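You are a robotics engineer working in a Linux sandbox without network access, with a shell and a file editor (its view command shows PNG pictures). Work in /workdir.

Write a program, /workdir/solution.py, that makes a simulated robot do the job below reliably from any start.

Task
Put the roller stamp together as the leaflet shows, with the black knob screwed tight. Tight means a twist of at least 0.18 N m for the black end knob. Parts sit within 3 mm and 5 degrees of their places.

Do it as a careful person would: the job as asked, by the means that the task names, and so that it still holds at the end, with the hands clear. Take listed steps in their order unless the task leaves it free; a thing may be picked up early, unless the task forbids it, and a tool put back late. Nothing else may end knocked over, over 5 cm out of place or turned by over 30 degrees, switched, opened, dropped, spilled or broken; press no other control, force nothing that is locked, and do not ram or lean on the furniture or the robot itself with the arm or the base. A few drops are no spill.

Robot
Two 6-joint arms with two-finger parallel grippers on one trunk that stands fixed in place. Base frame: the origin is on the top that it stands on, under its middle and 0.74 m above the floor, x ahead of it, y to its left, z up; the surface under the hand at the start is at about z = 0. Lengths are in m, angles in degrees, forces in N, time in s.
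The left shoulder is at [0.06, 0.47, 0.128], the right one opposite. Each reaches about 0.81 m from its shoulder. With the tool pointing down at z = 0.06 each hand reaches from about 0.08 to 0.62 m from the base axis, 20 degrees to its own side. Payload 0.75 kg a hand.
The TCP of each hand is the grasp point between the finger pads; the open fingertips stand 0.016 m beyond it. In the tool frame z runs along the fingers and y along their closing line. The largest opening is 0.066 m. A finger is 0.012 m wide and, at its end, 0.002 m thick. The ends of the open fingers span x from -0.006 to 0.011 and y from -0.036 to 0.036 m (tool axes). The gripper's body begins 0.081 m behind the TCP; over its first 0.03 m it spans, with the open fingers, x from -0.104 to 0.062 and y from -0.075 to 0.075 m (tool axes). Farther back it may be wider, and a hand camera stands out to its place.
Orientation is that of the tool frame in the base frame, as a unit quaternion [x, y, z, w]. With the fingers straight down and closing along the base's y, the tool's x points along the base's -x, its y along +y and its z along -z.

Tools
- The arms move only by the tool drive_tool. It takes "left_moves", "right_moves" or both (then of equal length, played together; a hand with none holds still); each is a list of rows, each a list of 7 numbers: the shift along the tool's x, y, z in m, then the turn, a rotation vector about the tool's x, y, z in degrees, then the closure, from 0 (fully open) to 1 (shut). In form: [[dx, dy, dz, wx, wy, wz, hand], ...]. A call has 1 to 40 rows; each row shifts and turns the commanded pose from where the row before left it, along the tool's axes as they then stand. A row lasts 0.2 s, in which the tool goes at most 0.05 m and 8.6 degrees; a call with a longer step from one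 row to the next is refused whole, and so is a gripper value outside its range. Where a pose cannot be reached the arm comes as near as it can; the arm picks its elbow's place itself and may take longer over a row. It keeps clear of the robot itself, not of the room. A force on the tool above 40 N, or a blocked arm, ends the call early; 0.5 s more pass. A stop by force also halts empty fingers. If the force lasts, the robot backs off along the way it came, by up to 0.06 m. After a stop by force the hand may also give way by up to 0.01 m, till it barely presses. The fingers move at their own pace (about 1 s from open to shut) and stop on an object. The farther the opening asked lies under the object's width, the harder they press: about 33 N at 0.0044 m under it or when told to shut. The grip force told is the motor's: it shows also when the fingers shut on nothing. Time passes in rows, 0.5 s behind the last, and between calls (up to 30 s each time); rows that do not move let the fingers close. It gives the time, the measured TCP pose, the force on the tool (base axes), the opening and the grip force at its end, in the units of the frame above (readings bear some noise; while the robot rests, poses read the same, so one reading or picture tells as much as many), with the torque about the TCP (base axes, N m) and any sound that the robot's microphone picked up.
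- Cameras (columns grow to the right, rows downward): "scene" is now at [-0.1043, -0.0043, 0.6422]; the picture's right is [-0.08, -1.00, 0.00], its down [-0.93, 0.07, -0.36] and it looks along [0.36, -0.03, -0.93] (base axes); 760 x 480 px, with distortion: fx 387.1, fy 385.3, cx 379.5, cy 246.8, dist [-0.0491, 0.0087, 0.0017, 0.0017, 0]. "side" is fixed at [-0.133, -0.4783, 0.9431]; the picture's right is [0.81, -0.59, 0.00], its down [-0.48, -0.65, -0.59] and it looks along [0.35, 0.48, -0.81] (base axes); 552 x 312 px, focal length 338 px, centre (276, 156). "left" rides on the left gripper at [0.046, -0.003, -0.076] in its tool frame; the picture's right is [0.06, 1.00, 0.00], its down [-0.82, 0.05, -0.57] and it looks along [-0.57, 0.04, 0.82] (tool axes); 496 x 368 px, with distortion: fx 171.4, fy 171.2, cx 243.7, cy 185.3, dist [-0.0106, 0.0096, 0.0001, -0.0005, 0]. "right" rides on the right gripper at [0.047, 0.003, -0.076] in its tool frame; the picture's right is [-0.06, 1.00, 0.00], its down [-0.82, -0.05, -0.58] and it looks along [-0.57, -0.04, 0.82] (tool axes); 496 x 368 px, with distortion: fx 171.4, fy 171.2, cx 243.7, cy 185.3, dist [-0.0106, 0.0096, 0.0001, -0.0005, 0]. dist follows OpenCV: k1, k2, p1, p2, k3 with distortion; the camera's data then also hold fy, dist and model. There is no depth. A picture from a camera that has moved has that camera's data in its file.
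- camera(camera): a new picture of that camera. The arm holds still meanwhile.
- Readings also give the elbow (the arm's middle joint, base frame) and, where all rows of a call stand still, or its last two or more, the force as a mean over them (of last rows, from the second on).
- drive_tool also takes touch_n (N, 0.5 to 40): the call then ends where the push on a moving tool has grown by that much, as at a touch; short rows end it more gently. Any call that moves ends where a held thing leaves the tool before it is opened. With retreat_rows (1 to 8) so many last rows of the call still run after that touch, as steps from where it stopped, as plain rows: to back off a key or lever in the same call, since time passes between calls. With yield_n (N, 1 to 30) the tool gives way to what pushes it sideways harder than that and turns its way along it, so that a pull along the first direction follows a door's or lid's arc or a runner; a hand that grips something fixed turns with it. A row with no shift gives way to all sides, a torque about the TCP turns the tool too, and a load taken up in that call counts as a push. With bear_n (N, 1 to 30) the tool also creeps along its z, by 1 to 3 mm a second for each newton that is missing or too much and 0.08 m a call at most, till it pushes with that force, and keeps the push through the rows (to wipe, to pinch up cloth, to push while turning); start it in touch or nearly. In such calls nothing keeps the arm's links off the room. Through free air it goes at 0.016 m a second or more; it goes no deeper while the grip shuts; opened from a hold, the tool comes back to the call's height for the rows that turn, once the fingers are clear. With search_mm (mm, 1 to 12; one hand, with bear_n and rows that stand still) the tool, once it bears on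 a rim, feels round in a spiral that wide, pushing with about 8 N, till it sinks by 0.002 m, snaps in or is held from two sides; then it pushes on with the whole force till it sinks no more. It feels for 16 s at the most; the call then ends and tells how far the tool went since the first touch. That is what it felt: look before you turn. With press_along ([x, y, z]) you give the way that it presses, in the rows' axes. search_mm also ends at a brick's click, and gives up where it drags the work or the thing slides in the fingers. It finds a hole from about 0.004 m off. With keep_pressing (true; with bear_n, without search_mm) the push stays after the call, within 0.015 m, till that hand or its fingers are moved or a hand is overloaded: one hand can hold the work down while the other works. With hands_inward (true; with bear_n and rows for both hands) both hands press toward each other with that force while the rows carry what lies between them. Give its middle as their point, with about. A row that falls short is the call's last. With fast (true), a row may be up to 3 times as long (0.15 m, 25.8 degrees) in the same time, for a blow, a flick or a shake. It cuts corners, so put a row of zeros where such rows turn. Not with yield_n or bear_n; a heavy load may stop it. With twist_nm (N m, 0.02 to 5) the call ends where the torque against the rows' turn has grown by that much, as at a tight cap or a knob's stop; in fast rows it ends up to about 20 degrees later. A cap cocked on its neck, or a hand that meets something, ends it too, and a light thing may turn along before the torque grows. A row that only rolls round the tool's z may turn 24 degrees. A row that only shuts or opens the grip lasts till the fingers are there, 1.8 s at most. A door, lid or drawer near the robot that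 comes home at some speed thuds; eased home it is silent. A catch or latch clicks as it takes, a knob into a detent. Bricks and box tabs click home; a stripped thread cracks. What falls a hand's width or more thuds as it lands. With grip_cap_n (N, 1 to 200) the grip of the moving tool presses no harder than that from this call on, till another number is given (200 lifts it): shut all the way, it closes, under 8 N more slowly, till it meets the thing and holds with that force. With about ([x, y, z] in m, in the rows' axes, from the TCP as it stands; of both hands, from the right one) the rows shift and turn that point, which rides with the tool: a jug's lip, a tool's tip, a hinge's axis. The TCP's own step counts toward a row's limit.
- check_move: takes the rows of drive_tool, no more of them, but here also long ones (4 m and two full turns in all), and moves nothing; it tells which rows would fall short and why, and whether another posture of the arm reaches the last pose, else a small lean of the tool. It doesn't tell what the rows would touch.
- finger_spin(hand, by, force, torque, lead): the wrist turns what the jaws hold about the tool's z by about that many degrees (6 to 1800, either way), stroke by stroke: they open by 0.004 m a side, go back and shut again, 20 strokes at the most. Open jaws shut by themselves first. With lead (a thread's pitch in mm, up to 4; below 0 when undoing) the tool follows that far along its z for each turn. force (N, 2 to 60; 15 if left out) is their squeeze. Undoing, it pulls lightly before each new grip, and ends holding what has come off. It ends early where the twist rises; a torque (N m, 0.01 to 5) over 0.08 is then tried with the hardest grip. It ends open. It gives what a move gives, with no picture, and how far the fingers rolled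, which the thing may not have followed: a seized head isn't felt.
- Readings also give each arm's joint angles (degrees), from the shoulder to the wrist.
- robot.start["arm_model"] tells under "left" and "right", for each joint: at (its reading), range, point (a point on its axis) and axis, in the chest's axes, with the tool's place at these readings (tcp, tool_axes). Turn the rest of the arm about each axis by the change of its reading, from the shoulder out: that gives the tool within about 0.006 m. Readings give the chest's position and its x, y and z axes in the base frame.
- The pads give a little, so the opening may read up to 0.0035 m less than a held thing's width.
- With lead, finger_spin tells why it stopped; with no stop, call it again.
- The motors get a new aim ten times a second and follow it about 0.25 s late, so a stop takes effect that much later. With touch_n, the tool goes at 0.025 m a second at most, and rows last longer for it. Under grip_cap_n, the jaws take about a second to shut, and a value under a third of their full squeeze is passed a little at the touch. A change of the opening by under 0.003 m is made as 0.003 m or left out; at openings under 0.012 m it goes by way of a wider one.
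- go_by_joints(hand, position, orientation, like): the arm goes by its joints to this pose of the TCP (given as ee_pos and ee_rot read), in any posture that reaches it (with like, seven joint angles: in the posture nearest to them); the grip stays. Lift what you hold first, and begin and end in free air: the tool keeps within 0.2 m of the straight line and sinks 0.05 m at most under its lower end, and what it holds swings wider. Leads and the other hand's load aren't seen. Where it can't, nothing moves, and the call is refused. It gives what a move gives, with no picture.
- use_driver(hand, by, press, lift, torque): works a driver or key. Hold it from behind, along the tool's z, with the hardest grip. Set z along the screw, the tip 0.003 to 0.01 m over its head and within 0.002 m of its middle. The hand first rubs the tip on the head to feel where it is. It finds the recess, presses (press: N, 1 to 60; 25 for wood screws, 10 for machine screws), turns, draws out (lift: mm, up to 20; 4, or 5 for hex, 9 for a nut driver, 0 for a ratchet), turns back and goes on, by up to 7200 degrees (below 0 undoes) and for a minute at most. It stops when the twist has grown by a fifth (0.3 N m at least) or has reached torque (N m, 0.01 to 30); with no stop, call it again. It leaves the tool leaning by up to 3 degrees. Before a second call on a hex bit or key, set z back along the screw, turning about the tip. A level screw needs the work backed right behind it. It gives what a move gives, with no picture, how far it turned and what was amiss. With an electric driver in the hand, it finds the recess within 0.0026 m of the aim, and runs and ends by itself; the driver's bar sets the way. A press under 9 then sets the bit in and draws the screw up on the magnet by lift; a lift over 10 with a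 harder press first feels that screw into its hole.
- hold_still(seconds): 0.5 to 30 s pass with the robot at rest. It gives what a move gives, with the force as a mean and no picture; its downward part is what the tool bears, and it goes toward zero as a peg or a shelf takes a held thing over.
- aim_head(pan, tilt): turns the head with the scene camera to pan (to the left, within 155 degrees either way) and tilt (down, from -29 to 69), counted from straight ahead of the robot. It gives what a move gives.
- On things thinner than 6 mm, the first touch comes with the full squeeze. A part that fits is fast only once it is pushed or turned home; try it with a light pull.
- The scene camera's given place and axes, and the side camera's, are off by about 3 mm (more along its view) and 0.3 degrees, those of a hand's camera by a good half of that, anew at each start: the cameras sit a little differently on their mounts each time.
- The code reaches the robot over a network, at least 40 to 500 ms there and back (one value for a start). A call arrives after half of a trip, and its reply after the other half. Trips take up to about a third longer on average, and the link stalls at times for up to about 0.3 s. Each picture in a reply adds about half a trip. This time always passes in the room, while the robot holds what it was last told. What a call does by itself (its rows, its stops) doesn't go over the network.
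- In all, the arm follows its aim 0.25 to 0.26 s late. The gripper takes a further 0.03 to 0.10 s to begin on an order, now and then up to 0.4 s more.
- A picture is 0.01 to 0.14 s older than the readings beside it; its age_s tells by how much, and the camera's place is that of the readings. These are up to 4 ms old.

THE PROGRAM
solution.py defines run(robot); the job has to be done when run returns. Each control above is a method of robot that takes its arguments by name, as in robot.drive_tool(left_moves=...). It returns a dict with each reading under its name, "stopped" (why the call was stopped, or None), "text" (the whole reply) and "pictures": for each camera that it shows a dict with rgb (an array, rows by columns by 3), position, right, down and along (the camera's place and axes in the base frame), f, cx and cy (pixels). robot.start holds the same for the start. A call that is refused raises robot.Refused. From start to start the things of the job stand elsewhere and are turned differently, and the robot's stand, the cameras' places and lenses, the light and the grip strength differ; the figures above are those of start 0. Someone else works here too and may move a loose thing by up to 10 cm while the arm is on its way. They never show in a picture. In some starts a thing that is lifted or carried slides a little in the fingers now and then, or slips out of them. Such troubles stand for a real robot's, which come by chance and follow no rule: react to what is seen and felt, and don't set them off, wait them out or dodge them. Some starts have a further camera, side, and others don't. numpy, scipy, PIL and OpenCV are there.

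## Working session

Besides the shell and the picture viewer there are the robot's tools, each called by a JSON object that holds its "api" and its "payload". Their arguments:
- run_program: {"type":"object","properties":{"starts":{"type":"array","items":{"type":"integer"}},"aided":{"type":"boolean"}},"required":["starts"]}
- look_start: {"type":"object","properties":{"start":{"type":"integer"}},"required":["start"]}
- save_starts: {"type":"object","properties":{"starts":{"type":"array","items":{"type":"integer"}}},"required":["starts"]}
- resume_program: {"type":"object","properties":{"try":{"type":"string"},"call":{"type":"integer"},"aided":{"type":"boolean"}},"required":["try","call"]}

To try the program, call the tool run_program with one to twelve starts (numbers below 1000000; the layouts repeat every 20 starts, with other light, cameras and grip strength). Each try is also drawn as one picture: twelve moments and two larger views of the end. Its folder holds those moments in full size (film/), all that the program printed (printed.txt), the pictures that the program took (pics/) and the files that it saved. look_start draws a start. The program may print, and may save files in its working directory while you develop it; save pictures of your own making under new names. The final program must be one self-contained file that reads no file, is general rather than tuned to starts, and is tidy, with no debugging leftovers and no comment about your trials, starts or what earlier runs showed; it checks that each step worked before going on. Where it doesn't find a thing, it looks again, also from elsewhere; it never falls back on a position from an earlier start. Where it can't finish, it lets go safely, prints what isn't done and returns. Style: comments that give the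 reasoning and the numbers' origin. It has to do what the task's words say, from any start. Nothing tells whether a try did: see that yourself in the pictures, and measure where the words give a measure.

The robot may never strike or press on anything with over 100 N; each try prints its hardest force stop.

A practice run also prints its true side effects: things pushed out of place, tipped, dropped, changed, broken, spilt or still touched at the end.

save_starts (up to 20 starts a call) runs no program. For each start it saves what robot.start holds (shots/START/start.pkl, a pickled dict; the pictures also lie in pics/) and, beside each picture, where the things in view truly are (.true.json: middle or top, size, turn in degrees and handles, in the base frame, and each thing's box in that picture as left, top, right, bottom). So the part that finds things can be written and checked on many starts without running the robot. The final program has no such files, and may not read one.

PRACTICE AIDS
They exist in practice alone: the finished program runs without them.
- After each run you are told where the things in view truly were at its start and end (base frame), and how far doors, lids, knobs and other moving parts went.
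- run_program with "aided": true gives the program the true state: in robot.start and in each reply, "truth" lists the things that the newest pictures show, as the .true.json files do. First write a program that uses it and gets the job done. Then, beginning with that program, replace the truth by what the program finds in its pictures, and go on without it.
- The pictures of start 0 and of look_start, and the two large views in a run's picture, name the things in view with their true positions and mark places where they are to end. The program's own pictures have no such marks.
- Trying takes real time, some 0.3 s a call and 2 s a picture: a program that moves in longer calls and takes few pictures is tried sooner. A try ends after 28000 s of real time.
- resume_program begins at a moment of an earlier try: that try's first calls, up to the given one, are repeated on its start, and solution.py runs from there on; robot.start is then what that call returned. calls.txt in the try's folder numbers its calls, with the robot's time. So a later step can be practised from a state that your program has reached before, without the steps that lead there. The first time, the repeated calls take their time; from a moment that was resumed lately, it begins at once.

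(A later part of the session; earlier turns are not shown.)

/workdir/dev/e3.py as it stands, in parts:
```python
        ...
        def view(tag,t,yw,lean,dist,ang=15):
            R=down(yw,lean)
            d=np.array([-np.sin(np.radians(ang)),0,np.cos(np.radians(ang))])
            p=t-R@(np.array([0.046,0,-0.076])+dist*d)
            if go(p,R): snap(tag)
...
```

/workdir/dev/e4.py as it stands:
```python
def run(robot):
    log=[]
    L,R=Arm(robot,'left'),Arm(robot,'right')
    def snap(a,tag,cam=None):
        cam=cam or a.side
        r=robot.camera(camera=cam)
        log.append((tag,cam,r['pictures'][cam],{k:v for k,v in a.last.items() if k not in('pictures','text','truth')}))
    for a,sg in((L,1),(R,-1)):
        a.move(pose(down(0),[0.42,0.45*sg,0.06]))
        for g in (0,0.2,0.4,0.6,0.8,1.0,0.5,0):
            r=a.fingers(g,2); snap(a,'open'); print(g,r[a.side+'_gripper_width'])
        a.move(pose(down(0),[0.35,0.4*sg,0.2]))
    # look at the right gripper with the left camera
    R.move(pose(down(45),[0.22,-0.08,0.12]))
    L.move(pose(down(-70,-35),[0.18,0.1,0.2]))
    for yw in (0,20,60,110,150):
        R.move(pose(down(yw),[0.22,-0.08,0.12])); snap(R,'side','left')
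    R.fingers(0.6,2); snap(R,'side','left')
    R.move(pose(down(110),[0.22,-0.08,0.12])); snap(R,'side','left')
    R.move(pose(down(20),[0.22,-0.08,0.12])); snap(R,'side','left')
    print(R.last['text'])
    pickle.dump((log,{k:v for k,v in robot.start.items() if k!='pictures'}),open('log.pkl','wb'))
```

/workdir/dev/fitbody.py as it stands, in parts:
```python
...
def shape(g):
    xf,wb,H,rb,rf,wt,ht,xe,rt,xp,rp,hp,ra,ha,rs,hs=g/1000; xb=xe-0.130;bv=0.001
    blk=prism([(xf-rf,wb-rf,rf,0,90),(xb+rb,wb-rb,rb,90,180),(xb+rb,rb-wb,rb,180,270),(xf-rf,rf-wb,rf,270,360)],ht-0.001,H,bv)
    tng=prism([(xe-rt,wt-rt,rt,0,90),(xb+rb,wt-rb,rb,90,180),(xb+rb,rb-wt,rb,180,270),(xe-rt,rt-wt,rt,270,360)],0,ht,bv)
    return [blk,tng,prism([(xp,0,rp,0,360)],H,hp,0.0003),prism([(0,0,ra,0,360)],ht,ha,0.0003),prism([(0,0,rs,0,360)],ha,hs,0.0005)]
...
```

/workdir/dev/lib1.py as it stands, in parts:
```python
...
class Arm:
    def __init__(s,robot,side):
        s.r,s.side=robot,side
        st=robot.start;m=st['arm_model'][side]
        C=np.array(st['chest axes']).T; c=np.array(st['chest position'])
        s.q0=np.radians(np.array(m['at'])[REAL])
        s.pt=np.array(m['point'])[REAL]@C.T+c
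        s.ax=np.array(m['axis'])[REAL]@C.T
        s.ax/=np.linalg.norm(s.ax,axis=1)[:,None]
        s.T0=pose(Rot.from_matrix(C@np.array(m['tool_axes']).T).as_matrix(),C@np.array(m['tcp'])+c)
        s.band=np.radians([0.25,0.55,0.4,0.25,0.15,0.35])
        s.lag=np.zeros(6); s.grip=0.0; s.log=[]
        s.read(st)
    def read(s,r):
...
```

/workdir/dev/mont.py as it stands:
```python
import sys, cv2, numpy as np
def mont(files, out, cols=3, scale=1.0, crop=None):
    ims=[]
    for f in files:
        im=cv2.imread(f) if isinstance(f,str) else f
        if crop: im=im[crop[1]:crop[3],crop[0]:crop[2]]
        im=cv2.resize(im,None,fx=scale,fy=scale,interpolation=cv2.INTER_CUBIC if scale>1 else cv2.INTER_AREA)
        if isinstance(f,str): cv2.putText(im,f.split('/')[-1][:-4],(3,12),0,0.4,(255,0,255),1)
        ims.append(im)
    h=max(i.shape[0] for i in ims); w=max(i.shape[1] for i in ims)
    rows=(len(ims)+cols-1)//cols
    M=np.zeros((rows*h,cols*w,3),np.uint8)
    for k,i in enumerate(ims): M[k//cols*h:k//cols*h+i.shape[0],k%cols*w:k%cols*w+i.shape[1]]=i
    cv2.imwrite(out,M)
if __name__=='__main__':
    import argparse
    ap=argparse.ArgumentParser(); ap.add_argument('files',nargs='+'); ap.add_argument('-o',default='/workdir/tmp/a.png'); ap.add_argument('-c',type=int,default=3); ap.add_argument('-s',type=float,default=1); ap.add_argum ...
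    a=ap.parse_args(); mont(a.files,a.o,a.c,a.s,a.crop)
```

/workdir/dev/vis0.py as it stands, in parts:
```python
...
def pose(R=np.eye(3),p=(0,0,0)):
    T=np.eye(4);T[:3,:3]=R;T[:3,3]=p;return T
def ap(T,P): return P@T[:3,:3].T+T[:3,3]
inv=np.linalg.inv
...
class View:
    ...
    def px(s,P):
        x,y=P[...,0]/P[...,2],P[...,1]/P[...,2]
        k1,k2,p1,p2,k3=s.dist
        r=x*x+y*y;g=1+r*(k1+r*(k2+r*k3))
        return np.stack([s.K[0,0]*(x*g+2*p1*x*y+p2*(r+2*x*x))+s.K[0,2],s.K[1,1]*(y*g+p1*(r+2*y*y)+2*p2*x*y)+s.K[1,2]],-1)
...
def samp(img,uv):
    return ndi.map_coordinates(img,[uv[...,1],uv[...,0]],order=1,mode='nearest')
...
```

View /workdir/tmp/a.png

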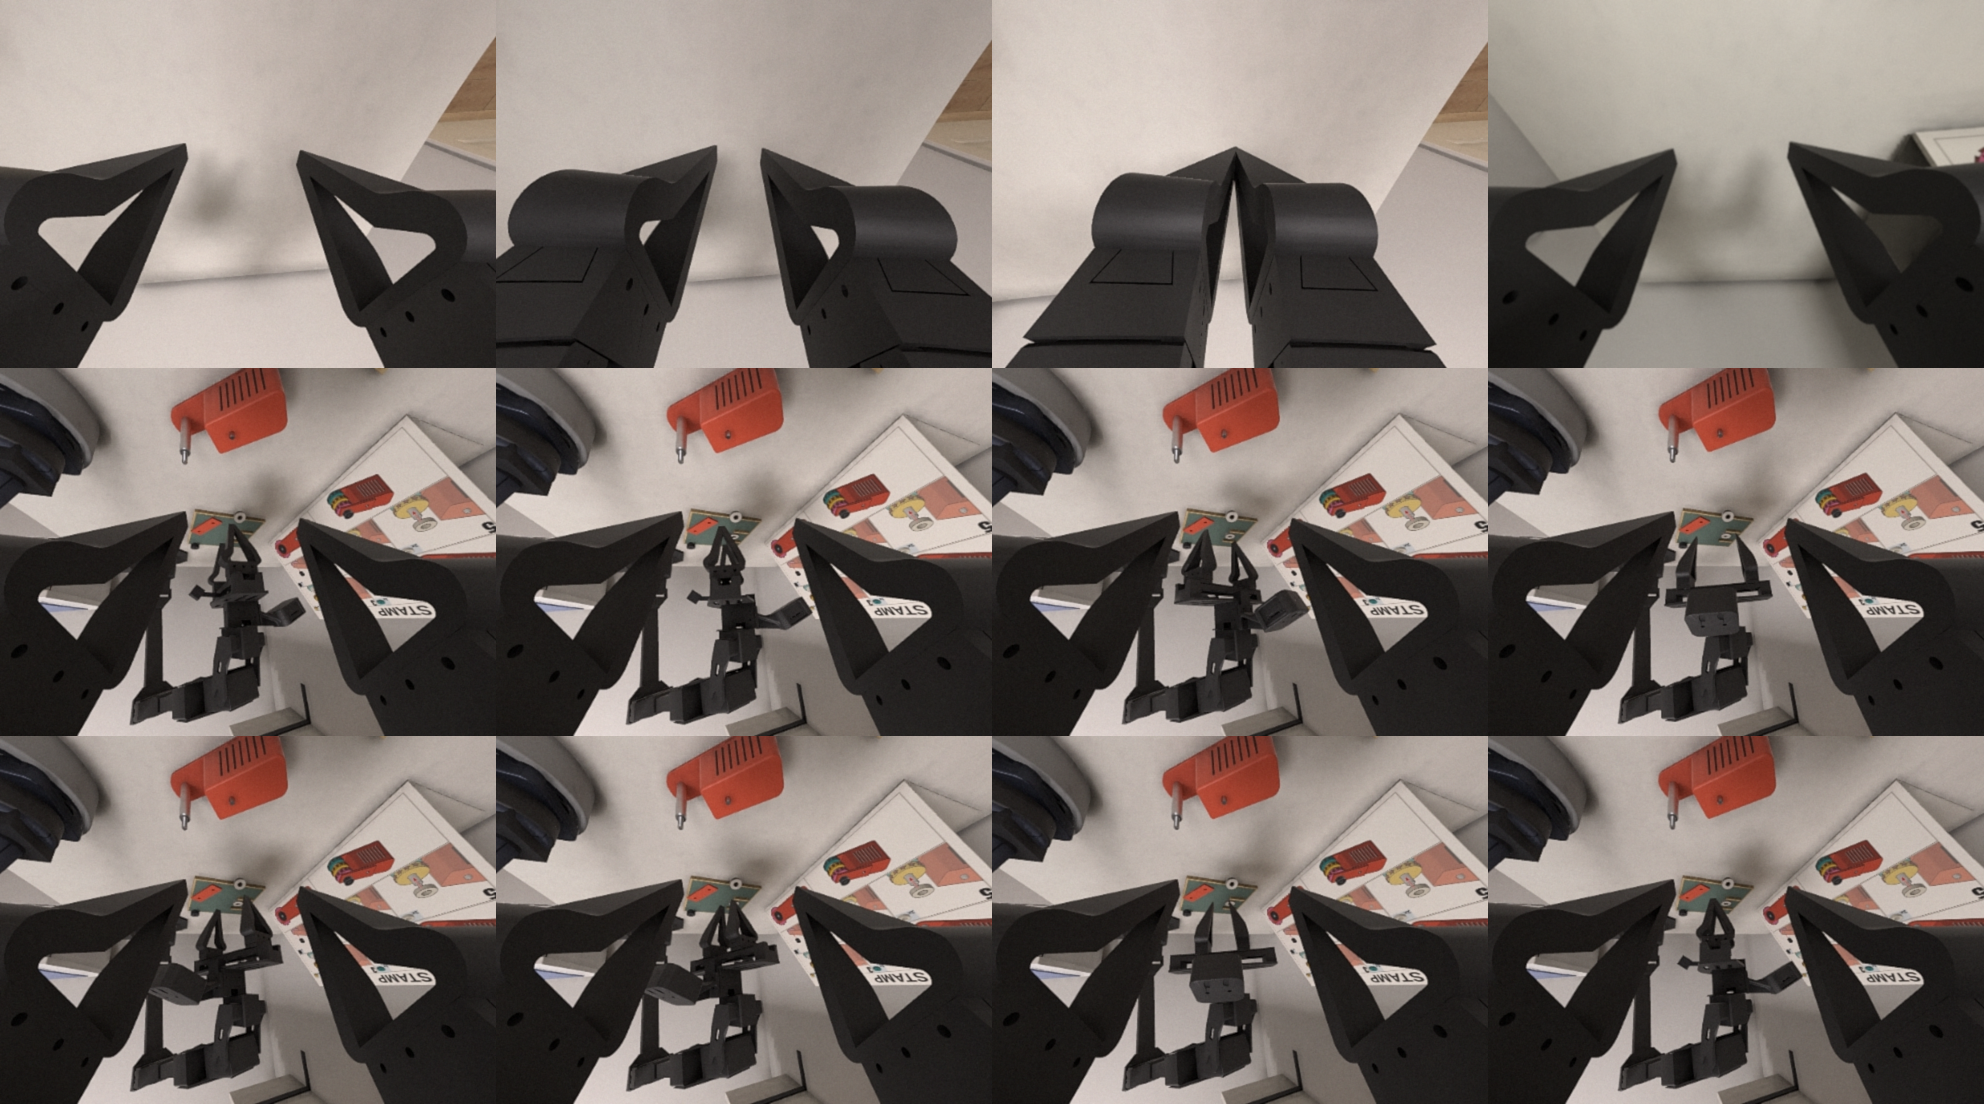

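```bash
cd /workdir; cat > dev/fing.py <<'E'
import pickle,sys
sys.path.insert(0,'dev')
from vis0 import *
from mont import mont
log,st=pickle.load(open('runs/006_start1/log.pkl','rb'))
ims=[]
for i in (0,8):
  l=log[i];v=View(l[2]);side=l[1]
  T=pose(Rot.from_quat(l[3][side+'_ee_rot']).as_matrix(),l[3][side+'_ee_pos'])
  M=inv(T)@v.T; print(M[:3,3])
  for sg in(-1,1):
    X,Z=np.meshgrid(np.arange(-0.03,0.03,0.0001),np.arange(0.025,-0.055,-0.0001))
    uv=v.px(ap(inv(M),np.dstack([X,0*X+sg*0.033,Z]))).astype(np.float32)
    im=cv2.remap(l[2]['rgb'],uv[...,0],uv[...,1],cv2.INTER_CUBIC)[:,:,::-1]
    im=np.clip(255*(im/120.)**0.7,0,255).astype(np.uint8).copy()
    for x in range(0,600,50): cv2.line(im,(x,0),(x,800),(0,0,255) if x==300 else (0,160,0),1)
    for x in range(0,800,50): cv2.line(im,(0,x),(600,x),(0,0,255) if x==250 else (0,160,0),1)
    ims.append(im)
mont(ims,'tmp/a.png',4,0.8)
E
python3 dev/fing.py
```

```text
[ 0.04697764 -0.0029287  -0.07550771]
[ 0.0464964   0.00269658 -0.07629622]
```

View /workdir/tmp/a.png

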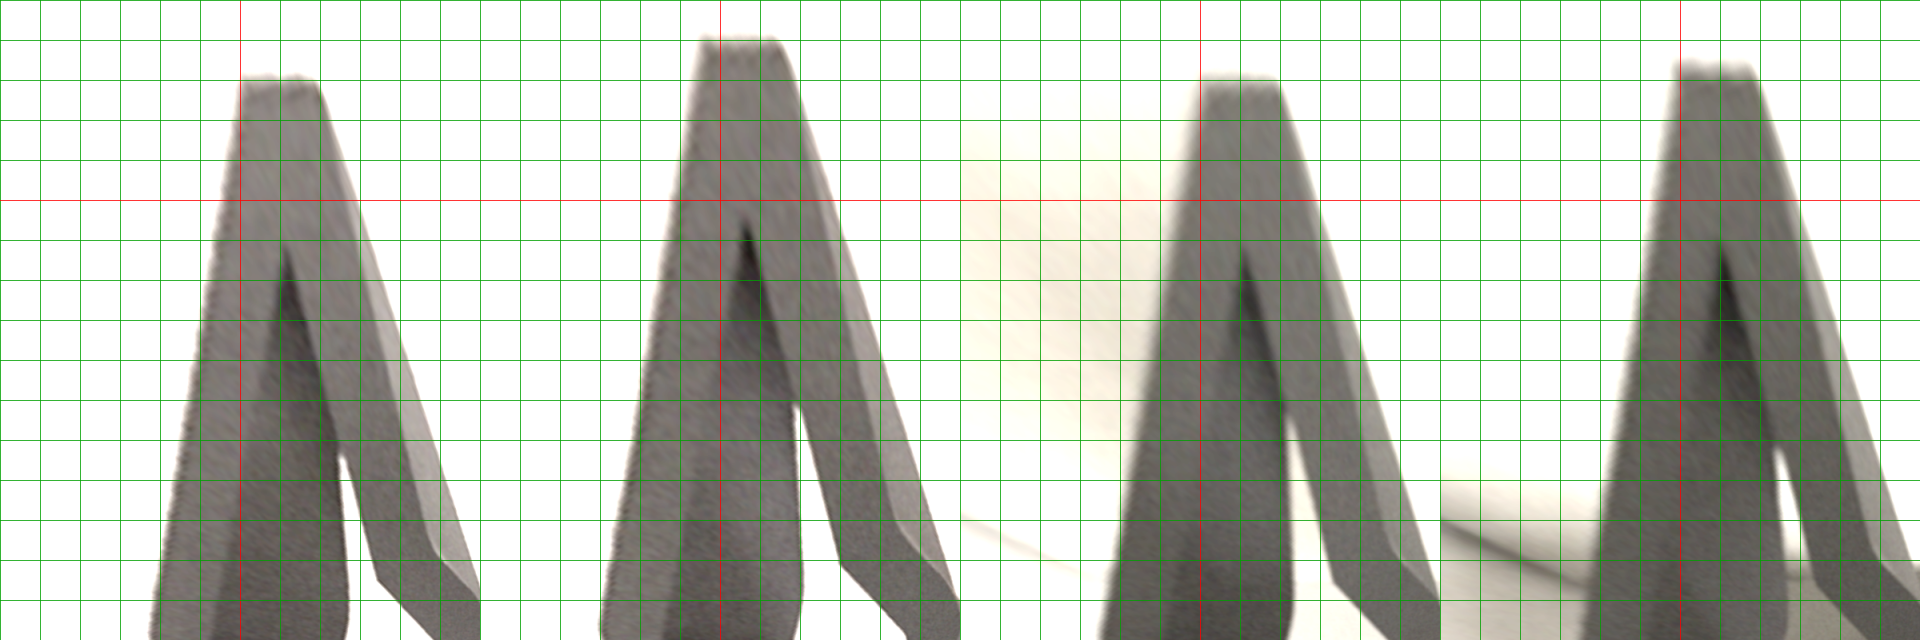

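```bash
cd /workdir; cat > dev/col.py <<'E'
import json,pickle,sys,glob
sys.path.insert(0,'dev')
from vis0 import *
np.set_printoptions(precision=2, suppress=True, linewidth=160)
C={}
for s in range(20):
    st=pickle.load(open(f'shots/{s}/start.pkl','rb'))
    th=json.load(open(f'shots/{s}/pics/000_scene.true.json'))['things']
    v=View(st['pictures']['scene'])
    def col(P):
        uv=v.px(ap(inv(v.T),P)); return np.stack([samp(v.rgb[...,k],uv) for k in range(3)],-1).reshape(-1,3)
    X,Y=np.meshgrid(np.arange(0.33,0.08,-0.004),np.arange(0.35,-0.35,-0.004),indexing='ij')
    c=col(np.dstack([X,Y,0*X]));m=c.min(1);w=np.median(c[m>np.percentile(m,70)],0)
    C.setdefault('white',[]).append(w)
    a=np.linspace(0,6.28,30)
    for t in th:
        n=t['name'];c=np.array(t['centre'])
        r,z={'wheel':(0.014,0.006),'spacer':(0.01,0.004),'knob':(0.008,0.006),'plate':(0.008,0.0025),'board':(0.04,0.002),'body':(0.006,0.02),'leaflet':(0,0)}[n.split()[-1]]
        if r: C.setdefault(n,[]).append(np.median(col(c+np.c_[r*np.cos(a),r*np.sin(a),0*a+z]),0)/w)
for n,c in C.items():
    c=np.array(c);ch=c/c.sum(1,keepdims=True)
    print(f'{n:20s}',np.median(c,0),'lum',np.percentile(c.mean(1),[0,50,100]),'chroma',np.median(ch,0),ch.min(0),ch.max(0))
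E
python3 dev/col.py; python3 dev/mont.py runs/005_start6/pics/*_right.png -o tmp/a.png -c 8 -s 1.25 --crop 150 0 350 200
```

```text
white                [181.27 175.05 164.21] lum [136.96 173.51 217.15] chroma [0.35 0.34 0.32] [0.33 0.33 0.29] [0.36 0.34 0.33]
roller stamp body    [0.91 0.39 0.3 ] lum [0.47 0.54 0.58] chroma [0.57 0.24 0.19] [0.56 0.24 0.18] [0.58 0.25 0.2 ]
teal dot wheel       [0.25 0.7  0.75] lum [0.42 0.57 0.61] chroma [0.15 0.41 0.44] [0.14 0.41 0.43] [0.16 0.42 0.44]
white spacer         [0.94 0.95 0.94] lum [0.53 0.94 1.07] chroma [0.33 0.33 0.33] [0.33 0.25 0.19] [0.57 0.34 0.34]
yellow star wheel    [1.06 0.88 0.29] lum [0.57 0.74 0.83] chroma [0.47 0.39 0.13] [0.45 0.38 0.12] [0.49 0.4  0.15]
pink heart wheel     [1.06 0.6  0.83] lum [0.74 0.83 0.93] chroma [0.43 0.24 0.33] [0.4  0.23 0.33] [0.44 0.25 0.34]
side plate           [0.91 0.38 0.29] lum [0.48 0.53 0.6 ] chroma [0.57 0.24 0.19] [0.53 0.24 0.18] [0.58 0.25 0.22]
black end knob       [0.2  0.21 0.22] lum [0.15 0.21 0.39] chroma [0.32 0.33 0.35] [0.32 0.33 0.31] [0.35 0.35 0.36]
wheel board          [0.46 0.55 0.53] lum [0.46 0.51 0.54] chroma [0.3  0.36 0.34] [0.29 0.36 0.34] [0.3  0.36 0.35]
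spacer board         [0.42 0.5  0.48] lum [0.44 0.46 0.49] chroma [0.3  0.36 0.34] [0.3  0.35 0.34] [0.31 0.36 0.35]
bearing board        [0.64 0.64 0.61] lum [0.63 0.63 0.63] chroma [0.34 0.34 0.32] [0.34 0.34 0.32] [0.34 0.34 0.32]
```

View /workdir/tmp/a.png

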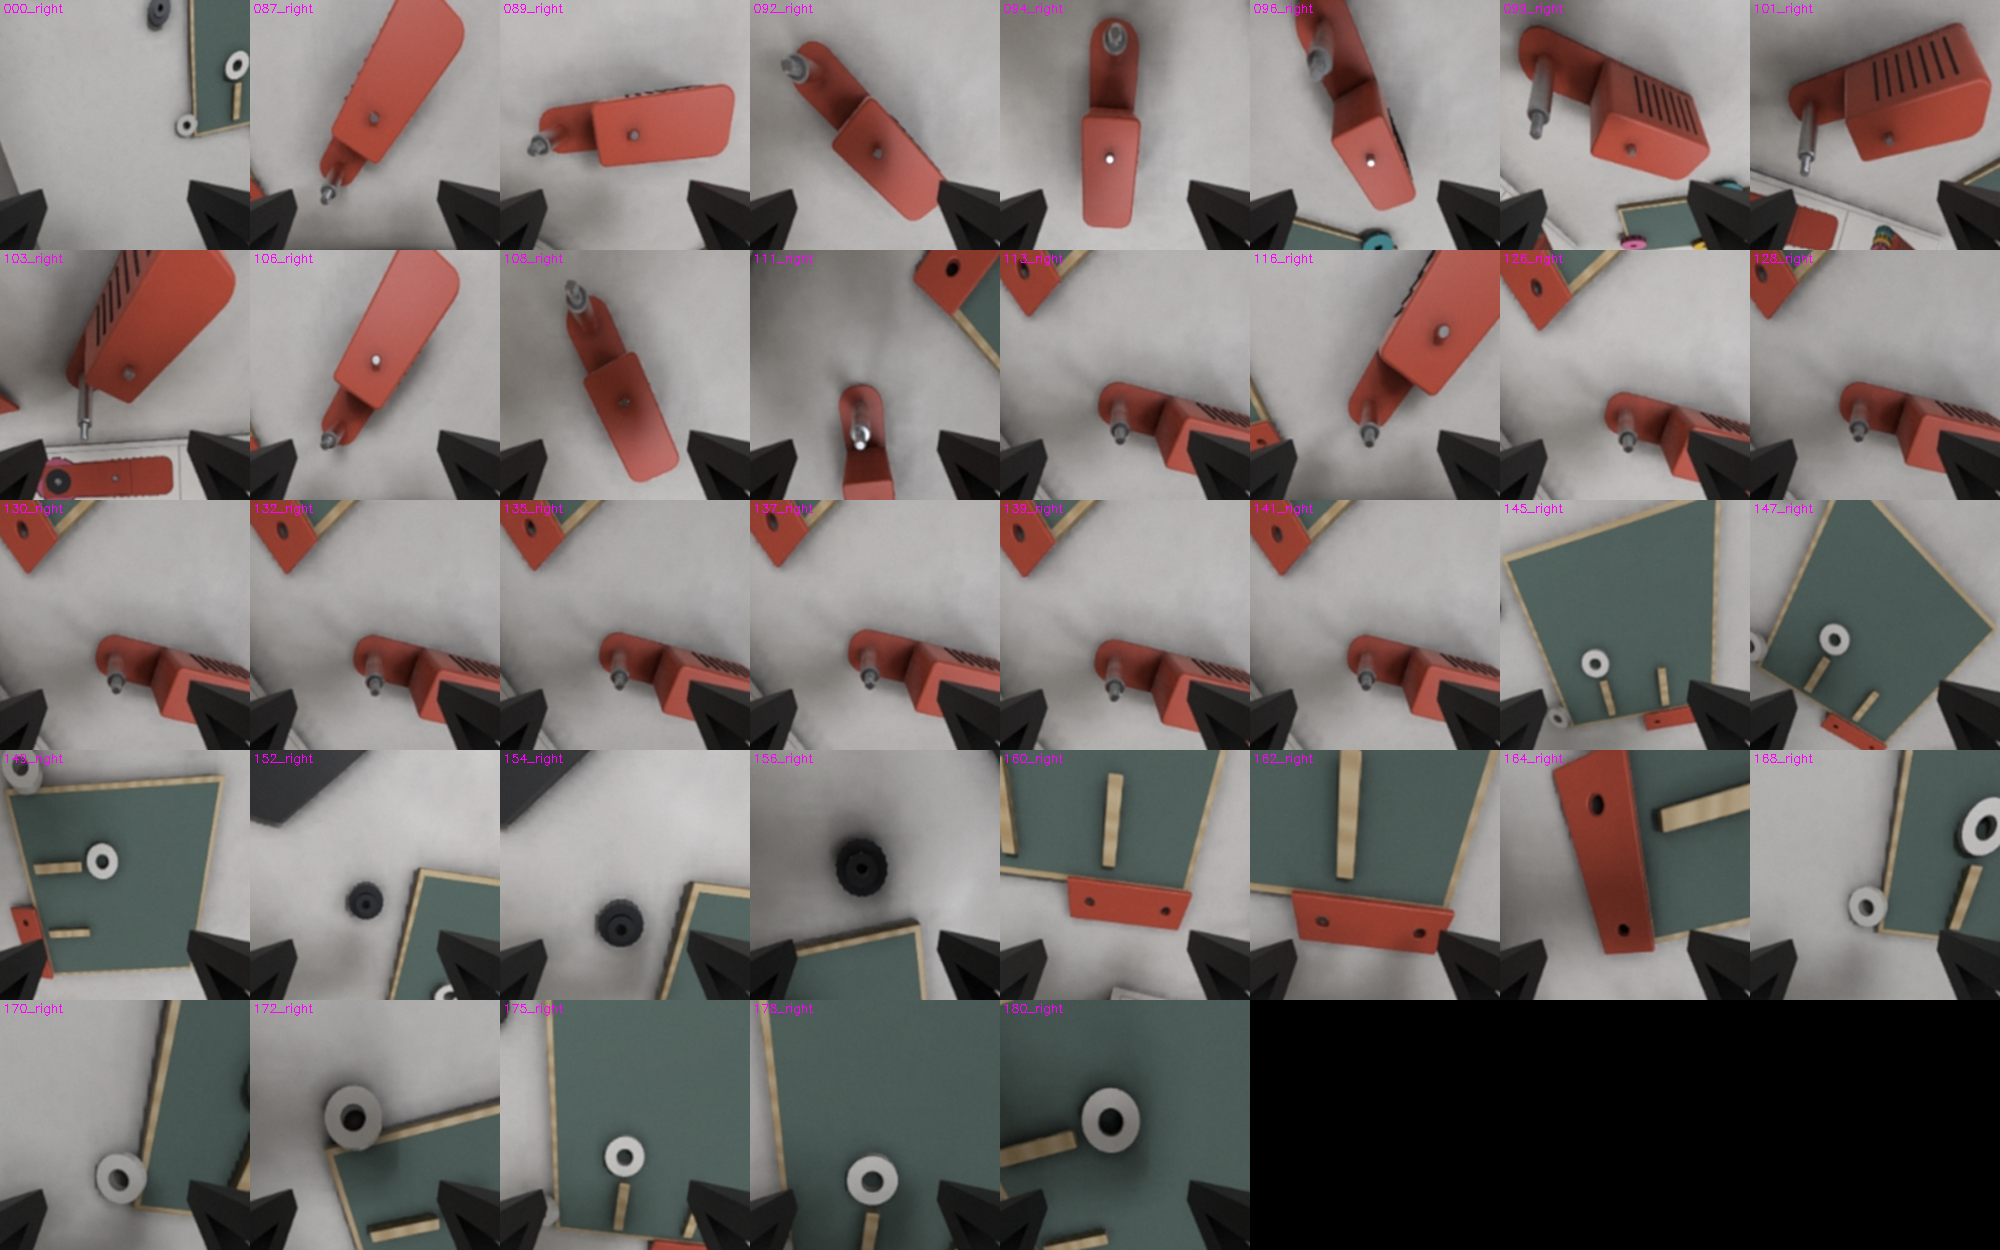

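```bash
mkdir -p /workdir/src; cd /workdir; cat > src/a_geom.py <<'E'
import cv2
import numpy as np
from scipy import ndimage
from scipy.optimize import least_squares
from scipy.spatial.transform import Rotation

MM = 0.001
DEG = np.pi / 180
X, Y, Z = np.eye(3)
inv = np.linalg.inv
norm = np.linalg.norm


# ---------------------------------------------------------------- geometry

def unit(v):
    return v / np.maximum(norm(v, axis=-1, keepdims=True), 1e-12)


def pose(rotation=np.eye(3), place=(0, 0, 0)):
    matrix = np.eye(4)
    matrix[:3, :3], matrix[:3, 3] = rotation, place
    return matrix


def shift(vector):
    return pose(place=vector)


def turn(vector):
    """Rotation matrix of a rotation vector."""
    return cv2.Rodrigues(np.asarray(vector, float))[0]


def turn_vector(rotation):
    return Rotation.from_matrix(rotation).as_rotvec()


def turn_onto(a, b):
    """The smallest rotation that takes direction a to direction b."""
    return turn(unit(np.cross(a, b)) * angle_between(a, b))


def angle_between(a, b):
    return np.arctan2(norm(np.cross(a, b)), np.dot(a, b))


def heading(direction):
    return np.arctan2(direction[1], direction[0])


def wrapped(angle):
    return (angle + np.pi) % (2 * np.pi) - np.pi


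def apply(matrix, points):
    return np.asarray(points) @ matrix[:3, :3].T + matrix[:3, 3]


def moved(matrix, step):
    """The pose shifted by step[:3] and turned about its own origin by step[3:], both in base axes."""
    return pose(turn(step[3:6]) @ matrix[:3, :3], matrix[:3, 3] + step[:3])


def gap(start, end):
    """The step that moved() needs to get from one pose to another."""
    return np.r_[end[:3, 3] - start[:3, 3], turn_vector(end[:3, :3] @ start[:3, :3].T)]


def upright(place, yaw=0.0):
    return pose(turn(Z * yaw), place)


def pointing_down(camera_side, lean=0.0):
    """Tool axes with the fingers down and the camera toward a heading; lean swings the tips to the camera's side."""
    return turn(Z * camera_side) @ np.diag([1.0, -1.0, -1.0]) @ turn(Y * lean)
E
cat > src/b_view.py <<'E'


# ---------------------------------------------------------------- pictures

def tint(red, green, blue, spread):
    """A test for a material by its share of each colour, which shadows leave alone."""
    shares = np.array([red, green, blue], np.float32)

    def likeness(rgb):
        off = rgb / (rgb.sum(-1, keepdims=True) + 0.01) - shares
        return np.exp(-0.5 * (off ** 2).sum(-1) / spread ** 2)
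    return likeness


def ramp(value, zero, one):
    return np.clip((value - zero) / (one - zero), 0, 1)


# Colours as measured with the table set to (1, 1, 1).
TEAL = tint(0.15, 0.41, 0.44, 0.07)
YELLOW = tint(0.47, 0.39, 0.13, 0.05)
PINK = tint(0.43, 0.24, 0.33, 0.04)
RED = tint(0.56, 0.24, 0.19, 0.07)
FELT = tint(0.295, 0.36, 0.345, 0.022)
GREY = tint(0.333, 0.333, 0.333, 0.025)


def WHITE(rgb):
    return GREY(rgb) * ramp(rgb.min(-1), 0.25, 0.7)


def BLACK(rgb):
    return ramp(rgb.max(-1), 0.48, 0.28)


class View:
    """A picture in the table's white, with the camera's lens and pose."""

    def __init__(self, picture):
        rgb = picture["rgb"].astype(np.float32)
        sample = rgb[::4, ::4].reshape(-1, 3)
        pale = sample.min(1)
        self.rgb = rgb / np.median(sample[pale >= np.percentile(pale, 80)], axis=0).astype(np.float32)
        axes = np.array([picture["right"], picture["down"], picture["along"]]).T
        self.pose = pose(Rotation.from_matrix(axes).as_matrix(), picture["position"])
        self.lens = np.array([[picture["f"], 0, picture["cx"]],
                              [0, picture.get("fy", picture["f"]), picture["cy"]], [0, 0, 1.0]])
        self.bend = np.array(picture.get("dist", np.zeros(5)), float)
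        self.covered = np.zeros(rgb.shape[:2], np.uint8)

    @property
    def eye(self):
        return self.pose[:3, 3]

    def pixels(self, points):
        """Where points of the base frame show; those far outside the field of view land off the picture."""
        local = (np.asarray(points) - self.eye) @ self.pose[:3, :3]
        depth = np.maximum(local[..., 2], 1e-4)
        x, y = np.clip(local[..., 0] / depth, -2.5, 2.5), np.clip(local[..., 1] / depth, -2.5, 2.5)
        k1, k2, p1, p2, k3 = self.bend
        r2 = np.minimum(x * x + y * y, 3.5)
        scale = 1 + r2 * (k1 + r2 * (k2 + r2 * k3))
        bent = np.stack([x * scale + 2 * p1 * x * y + p2 * (r2 + 2 * x * x),
                         y * scale + 2 * p2 * x * y + p1 * (r2 + 2 * y * y)], -1)
        return bent * np.diag(self.lens)[:2] + self.lens[:2, 2]

    def colours(self, pixels):
        """Colours at a 2-D array of pixel places."""
        return cv2.remap(self.rgb, pixels.astype(np.float32), None, cv2.INTER_LINEAR, borderMode=cv2.BORDER_REPLICATE)

    def shows(self, pixels):
        """Which pixel places lie in the picture and not behind something known."""
        height, width = self.covered.shape
        column, row = np.round(pixels[..., 0]).astype(int), np.round(pixels[..., 1]).astype(int)
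        inside = (column > 2) & (column < width - 3) & (row > 2) & (row < height - 3)
        return inside & (self.covered[np.clip(row, 0, height - 1), np.clip(column, 0, width - 1)] == 0)

    def paint(self, mask, points, margin=0):
        """Marks the convex hull of the points in a mask of the picture's size."""
        hull = cv2.convexHull(np.round(self.pixels(points) * 16).astype(np.int32))
        cv2.fillConvexPoly(mask, hull, 1, shift=4)
        if margin:
            cv2.polylines(mask, [hull], True, 1, 2 * margin, shift=4)
        return mask


# ---------------------------------------------------------------- outlines and their fit

class Prism:
    """An upright solid over a rectangle with rounded corners; a circle is the limiting case. Sizes in mm."""

    def __init__(self, back, front, half_width, radii, bottom, top, bevel=0.0, pitch=1.5):
        corners = [(front - radii[1], 1, radii[1]), (back + radii[0], 1, radii[0]),
                   (back + radii[0], -1, radii[0]), (front - radii[1], -1, radii[1])]
        angles = np.linspace(0, 90 * DEG, 25) + np.arange(4)[:, None] * 90 * DEG
        path = np.concatenate([x + 1j * side * (half_width - radius) + (radius - bevel) * np.exp(1j * arc)
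                               for (x, side, radius), arc in zip(corners, angles)])
        path, angles = np.r_[path, path[0]], np.r_[angles.ravel(), 360 * DEG]
        length = np.r_[0, np.cumsum(np.abs(np.diff(path)))]
        marks = np.linspace(0, length[-1], max(20, int(length[-1] / pitch)), endpoint=False)
        path, angles = np.interp(marks, length, path), np.interp(marks, length, angles)
        self.rim = np.c_[path.real, path.imag, 0 * marks] * MM
        self.outward = np.c_[np.cos(angles), np.sin(angles), 0 * marks]
        self.bottom, self.top, self.bevel = (bottom + bevel) * MM, (top - bevel) * MM, bevel * MM
        self.corners = np.vstack([self.rim + self.outward * self.bevel + Z * z * MM for z in (bottom, top)])

    def edges(self, eye, kinds):
        """Points on the edges seen from the eye, and for each the direction out of the solid, across the sight line.

        Kinds: 'far' and 'near' halves of the top's rim, the 'foot', and the two 'flanks' of the silhouette.
        """
        facing = ((eye - self.rim) * self.outward).sum(1) > 0
        along = np.cross(Z, self.outward)
        above, below = eye[2] > self.top, eye[2] < self.bottom
        top, foot = self.rim + Z * self.top, self.rim + Z * self.bottom
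        flanks = np.flatnonzero(facing != np.roll(facing, 1))
        heights = np.arange(self.bottom + MM, self.top - 0.5 * MM, 1.5 * MM)
        lines = {"far": (top[facing != above], along[facing != above] * (1 if above else -1)),
                 "near": (top[facing & above], along[facing & above]),
                 "foot": (foot[facing != below], along[facing != below] * (-1 if below else 1)),
                 "flanks": ((self.rim[flanks, None] + Z * heights[:, None]).reshape(-1, 3),
                            np.repeat(np.where(facing[flanks], -1, 1), len(heights))[:, None] * Z)}
        points, tangents = (np.vstack([lines[kind][i] for kind in kinds]) for i in (0, 1))
        across = unit(np.cross(tangents, eye - points))
        return points + across * self.bevel, across

    def blocks(self, eye, points):
        """Which sight lines from the eye through the points meet the solid."""
        rays = points - eye
        normals = np.vstack([self.outward, Z, -Z])
        room = np.r_[((self.rim - eye) * self.outward).sum(1), self.top - eye[2], eye[2] - self.bottom] + self.bevel
        speed = rays @ normals.T
        with np.errstate(divide="ignore", invalid="ignore"):
            at = room / speed
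        return np.where(speed < 0, at, 0).max(1) < np.where(speed > 0, at, np.inf).min(1)


def cylinder(radius, bottom, top, x=0.0):
    return Prism(x - radius, x + radius, radius, (radius, radius), bottom, top)


TOP = ("far", "near")
SILHOUETTE = ("far", "foot", "flanks")


def joined(*pieces):
    return tuple(np.vstack(column) for column in zip(*pieces))


def hollow(piece):
    """An outline with its material on the other side: a hole, or a pin in front of the material."""
    return piece[0], -piece[1]


def clear_of(piece, eye, *solids):
    keep = ~np.any([solid.blocks(eye, piece[0] + piece[1] * 0.5 * MM) for solid in solids], axis=0)
    return piece[0][keep], piece[1][keep]


def match_edges(view, shape, placed, reach, slide=(0.0, 0.0)):
    """Seeks the picture's edge across each visible point of an outline, up to reach pixels away.

    An edge is a peak of the colour gradient that has the shape's material just inside it.
    Returns the points (base frame), their outward directions scaled to pixels per metre, the search
    directions in the picture, the offsets found (pixels) and the edges' strengths (0 to 1).
    """
    points, across = shape.outline(apply(inv(placed), view.eye))
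    points, across = apply(placed, points), across @ placed[:3, :3].T
    pixels = view.pixels(points)
    stretch = (view.pixels(points + across * 1e-5) - pixels) / 1e-5
    pixels += slide
    seen = view.shows(pixels) | shape.in_hand
    points, across, pixels, stretch = points[seen], across[seen], pixels[seen], stretch[seen]
    way = unit(stretch)
    if not seen.any():
        return points, across, way, np.zeros(0), np.zeros(0)
    steps = np.arange(-reach - 3, reach + 3.01, 0.25)
    colours = view.colours(pixels[:, None] + steps[:, None] * way[:, None])
    slope = 4 * norm(ndimage.gaussian_filter1d(colours, 2.5, axis=1, order=1, mode="nearest"), axis=2)
    before, here, after = slope[:, 11:-13], slope[:, 12:-12], slope[:, 13:-11]
    strength = here / (here + 0.08) * shape.material(colours[:, 4:-20]) * ((here >= before) & (here > after))
    best = np.arange(len(points)), np.argmax(strength * np.exp(-0.5 * (steps[12:-12] / reach) ** 2), axis=1)
    summit = 0.5 * (before - after)[best] / np.minimum((before - 2 * here + after)[best], -1e-6)
    offsets = steps[12:-12][best[1]] + 0.25 * np.clip(summit, -0.5, 0.5)
    return points, across * norm(stretch, axis=1)[:, None], way, offsets, strength[best]


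class Fit:
    """The pose at which a shape's outline lies on the edges in one or more views.

    prior is the expected pose and spread its uncertainty (x, y, z, and turns about them). The last view
    is the reference; each earlier one may slide by about a pixel, the error left in its camera's pose.
    """

    def __init__(self, views, shape, prior, spread, reaches=(8, 5, 3, 2, 1.5), start=None):
        self.pose = prior if start is None else start
        extras = np.zeros((len(views), 3))
        # Per view: the slide, and a blur's outward push on all edges (pixels).
        stiffness = np.tile([1 / 1.0, 1 / 1.0, 1 / 0.2], (len(views), 1))
        stiffness[-1, :2] = 1e3
        stiffness = np.r_[1 / np.asarray(spread), stiffness.ravel()]
        for reach in reaches:
            self.matches = [match_edges(view, shape, self.pose, reach, extra[:2]) for view, extra in zip(views, extras)]
            rows = []
            for i, (points, across, way, offsets, strength) in enumerate(self.matches):
                own = np.zeros((len(points), len(views), 3))
                own[:, i] = np.c_[way, np.ones(len(points))]
                rows.append(np.c_[across, np.cross(points - self.pose[:3, 3], across),
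                                  own.reshape(len(points), extras.size), offsets - extras[i, 2], strength])
            rows = np.vstack(rows)
            slopes, offsets, strength = rows[:, :-2], rows[:, -2], rows[:, -1]
            state = np.r_[gap(prior, self.pose), extras.ravel()]
            step = np.zeros(len(state))
            for scale in reach * np.array([0.7, 0.5, 0.35, 0.25, 0.25]):
                # Neighbouring points err together, so each counts as good to twice the scale only.
                weights = strength / (1 + ((offsets - slopes @ step) / scale) ** 2) ** 2 / (2 * scale) ** 2
                normal = slopes.T @ (slopes * weights[:, None]) + np.diag(stiffness ** 2)
                step = np.linalg.solve(normal, slopes.T @ (weights * offsets) - stiffness ** 2 * state)
            self.pose = moved(self.pose, step)
            extras += step[6:].reshape(-1, 3)
        self.count = len(offsets)
        self.extras = extras
        self.score = np.sum(strength * np.exp(-0.5 * ((offsets - slopes @ step) / 0.5) ** 2)) / max(self.count, 30)
        self.spread = np.sqrt(np.diag(inv(normal))[:6])


class Shape:
    """What a thing looks like: its outline as seen from an eye in its own frame, and its material."""

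    def __init__(self, outline, material, in_hand=False):
        self.outline, self.material, self.in_hand = outline, material, in_hand
E
cat > dev/dbg.py <<'E'
import pickle,sys,glob,json,time
sys.path.insert(0,'/workdir/dev')
from mont import mont
np.set_printoptions(precision=2, suppress=True, linewidth=170)
def overlay(view,shape,T,size=70,k=3,matches=None,centre=None,text=None):
    P,a=shape.outline(apply(inv(T),view.eye)); px=view.pixels(apply(T,P))
    c=np.round(view.pixels(T[:3,3]) if centre is None else centre).astype(int)
    im=np.clip(view.rgb*200,0,255).astype(np.uint8)[:,:,::-1]
    M=np.array([[k,0,k*(size-c[0])],[0,k,k*(size-c[1])]],float)
    im=cv2.warpAffine(im,M,(2*size*k,2*size*k),flags=cv2.INTER_CUBIC)
    for p,s in zip(px,view.shows(px)):
        cv2.circle(im,tuple(np.round((p*k+M[:,2])*16).astype(int).tolist()),14,(255,60,0) if s else (0,0,255),-1,cv2.LINE_AA,4)
    if text: cv2.putText(im,text,(3,14),0,0.45,(255,0,255),1)
    return im
E
cat > dev/fing2.py <<'E'
exec(open('src/a_geom.py').read()+open('src/b_view.py').read()+open('dev/dbg.py').read())
data=[]
for s in range(20):
    st=pickle.load(open(f'shots/{s}/start.pkl','rb'))
    for side in('left','right'): data.append(((s,side),st['pictures'][side],st))
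log,st=pickle.load(open('runs/006_start1/log.pkl','rb'))
data+=[((1,l[1]),l[2],l[3]) for l in log if l[0]=='open' and l[3][l[1]+'_gripper_width']>0.01]
V=[]
for key,pic,r in data:
    v=View(pic);side=key[1]
    T=pose(Rotation.from_quat(r[side+'_ee_rot']).as_matrix(),r[side+'_ee_pos'])
    v.pose=inv(T)@v.pose;v.w=r[side+'_gripper_width'];v.key=key;V.append(v)
for side in('left','right'):
    P=np.array([v.eye for v in V[:40] if v.key[1]==side])*1000; print(side,P.mean(0),P.std(0))
def fshape(g,w):
    def outline(eye):
        xb,sb,zt,xf,sf,yo,so=g
        out=[]
        for sg in(1,-1):
            z=np.linspace(-35,13,25);A=np.c_[xb-sb*(16-z),0*z,z];tA=np.tile([sb,0,1],(25,1))
            x=np.linspace(0,4.5,8);B=np.c_[x,0*x,0*x+zt];tB=np.tile([1,0,0],(8,1))
            z=np.linspace(-12,13,20);C=np.c_[xf+sf*(16-z),yo+so*(16-z),z];tC=np.tile([sf,so,-1],(20,1))
            P=(np.vstack([A,B,C])*MM+Y*w/2)*[1,sg,1];t=np.vstack([tA,tB,tC])*[1,sg,1]*sg
            out.append((P,unit(np.cross(t,eye-P))))
        return joined(*out)
    return Shape(outline,BLACK)
g=np.array([-2,0.17,16,7,0.22,2,0.2])
Ts=[np.eye(4) for v in V]
for it in range(5):
    F=[Fit([v],fshape(g,v.w),np.eye(4),[2*MM]*3+[0.2*DEG]*3,(10,6,4,3,2,1.5) if it==0 else (3,2,1.5),start=T) for v,T in zip(V,Ts)]
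    Ts=[f.pose for f in F]
    obs=[]
    for v,f in zip(V,F):
        P,a,way,off,s=match_edges(v,fshape(g,v.w),f.pose,3 if it<2 else 1.5)
        obs.append((v.pixels(P)+way*off[:,None],way,s))
    keys=sorted({v.key for v in V})
    def res(x):
        R=[]
        for v,(q,way,s) in zip(V,obs):
            k=keys.index(v.key);e=x[7+7*k:14+7*k];T=moved(np.eye(4),e[:6]*np.r_[[MM]*3,[DEG]*3])
            P,a=fshape(x[:7],v.w).outline(apply(inv(T),v.eye));P=apply(T,P);a=a@T[:3,:3].T
            ray=np.c_[cv2.undistortPoints(q.reshape(-1,1,2),v.lens,v.bend).reshape(-1,2),np.ones(len(q))]@v.pose[:3,:3].T
            R.append(((unit(ray)*a).sum(1)*171-e[6])*s)
        return np.r_[np.concatenate(R)/0.4,(x[7:].reshape(-1,7)/[1.7,1.7,1.7,.2,.2,.2,.2]).ravel(),(x[4]-0.22)/0.01]
    x=np.r_[g,np.concatenate([np.r_[gap(np.eye(4),Ts[[v.key for v in V].index(k)])/np.r_[[MM]*3,[DEG]*3],0] for k in keys])]
    for _ in range(2):
        r=res(x);J=np.zeros((len(r),len(x)))
        for j in range(7): d=np.zeros(len(x));d[j]=1e-4;J[:,j]=(res(x+d)-r)/1e-4
        own=np.r_[np.concatenate([[keys.index(v.key)]*106 for v in V]),np.repeat(np.arange(len(keys)),7),0]
        for j in range(7):
            d=np.zeros(len(x));d[7+j::7]=1e-4;J[np.arange(len(r)),7+7*own+j]=(res(x+d)-r)/1e-4
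        w=1/(1+r**2);w[-len(keys)*7-1:]=1
        x=x-np.linalg.solve(J.T@(J*w[:,None]),J.T@(w*r))
    g=x[:7];E=x[7:].reshape(-1,7)
    Ts=[moved(np.eye(4),E[keys.index(v.key),:6]*np.r_[[MM]*3,[DEG]*3]) for v in V]
    print(g.round(3).tolist(),'mean',E.mean(0),'std',E.std(0),np.median([f.score for f in F]),np.min([f.score for f in F]))
for side in('left','right'): print(E[[k[1]==side for k in keys]].mean(0))
print(F[0].spread*np.r_[[1000]*3,[57]*3])
for v,f in list(zip(V,F))[40:]: print(v.key,v.w,f.pose[:3,3]*1000,f.score)
mont([overlay(v,fshape(g,v.w),f.pose,110,2) for v,f in list(zip(V,F))[34:46]],'tmp/a.png',4)
E
time python3 dev/fing2.py
```

```text
left [ 46.44  -2.8  -75.84] [0.36 0.34 0.12]
right [ 46.45   2.81 -76.28] [0.2  0.24 0.14]
[1.232, 0.195, 12.14, 7.872, 0.211, 1.069, 0.089] mean [ 0.   -0.17  0.   -0.    0.   -0.01  0.  ] std [0.82 0.94 0.84 0.04 0.04 0.07 0.06] 0.05301747153175096 0.013781134705973254
[2.976, 0.212, 10.341, 7.824, 0.215, 1.139, 0.073] mean [ 0.   -0.26  0.   -0.    0.   -0.01  0.  ] std [0.88 1.13 1.   0.03 0.02 0.06 0.05] 0.09490577514599438 0.030151457822997565
[3.327, 0.214, 9.916, 7.919, 0.213, 1.129, 0.069] mean [ 0.   -0.28  0.    0.    0.   -0.   -0.  ] std [0.88 1.19 0.71 0.02 0.01 0.04 0.04] 0.11828847194039474 0.03510526808988886
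[3.638, 0.218, 9.461, 7.912, 0.213, 1.136, 0.068] mean [ 0.   -0.29  0.   -0.    0.    0.   -0.  ] std [0.89 1.2  0.61 0.02 0.01 0.03 0.03] 0.12084648083715253 0.03555329156666241
[3.877, 0.22, 9.099, 7.91, 0.213, 1.155, 0.067] mean [ 0.   -0.29  0.   -0.    0.    0.   -0.  ] std [0.9  1.21 0.55 0.01 0.01 0.04 0.03] 0.12120935517626608 0.033947559668451706
[-0.17 -0.52  0.15 -0.01  0.    0.01 -0.  ]
[ 0.17 -0.07 -0.15 -0.    0.    0.    0.  ]
[0.29 0.26 1.16 0.19 0.2  0.19]
(1, 'left') 0.0659 [ 0.41 -0.84 -0.01] 0.13672030852029488
(1, 'left') 0.0529 [ 0.56 -0.93 -0.12] 0.1348294608117378
(1, 'left') 0.04 [ 0.19 -0.97 -0.02] 0.105949160925854
(1, 'left') 0.0259 [ 0.64 -0.96  0.18] 0.08565146002225961
(1, 'left') 0.013 [ 0.36 -1.12  0.12] 0.04917010449812857
(1, 'left') 0.0329 [ 0.58 -1.16  0.12] 0.09206265482166949
(1, 'left') 0.0659 [ 0.65 -1.27  0.07] 0.13305872579538694
(1, 'right') 0.0659 [ 1.03 -0.11 -0.13] 0.09863036913019854
(1, 'right') 0.0529 [ 0.88 -0.26  0.01] 0.08051893558730602
(1, 'right') 0.04 [ 0.73 -0.26  0.18] 0.07378571806386182
(1, 'right') 0.0259 [ 0.85 -0.54  0.23] 0.06470780256761208
(1, 'right') 0.013 [0.77 0.1  0.23] 0.04556095433819798
(1, 'right') 0.0329 [0.79 0.04 0.21] 0.06781903863749733
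(1, 'right') 0.0659 [ 0.92  0.05 -0.07] 0.09059223611033845
real	0m4.944s
user	0m5.733s
sys	0m0.338s
```

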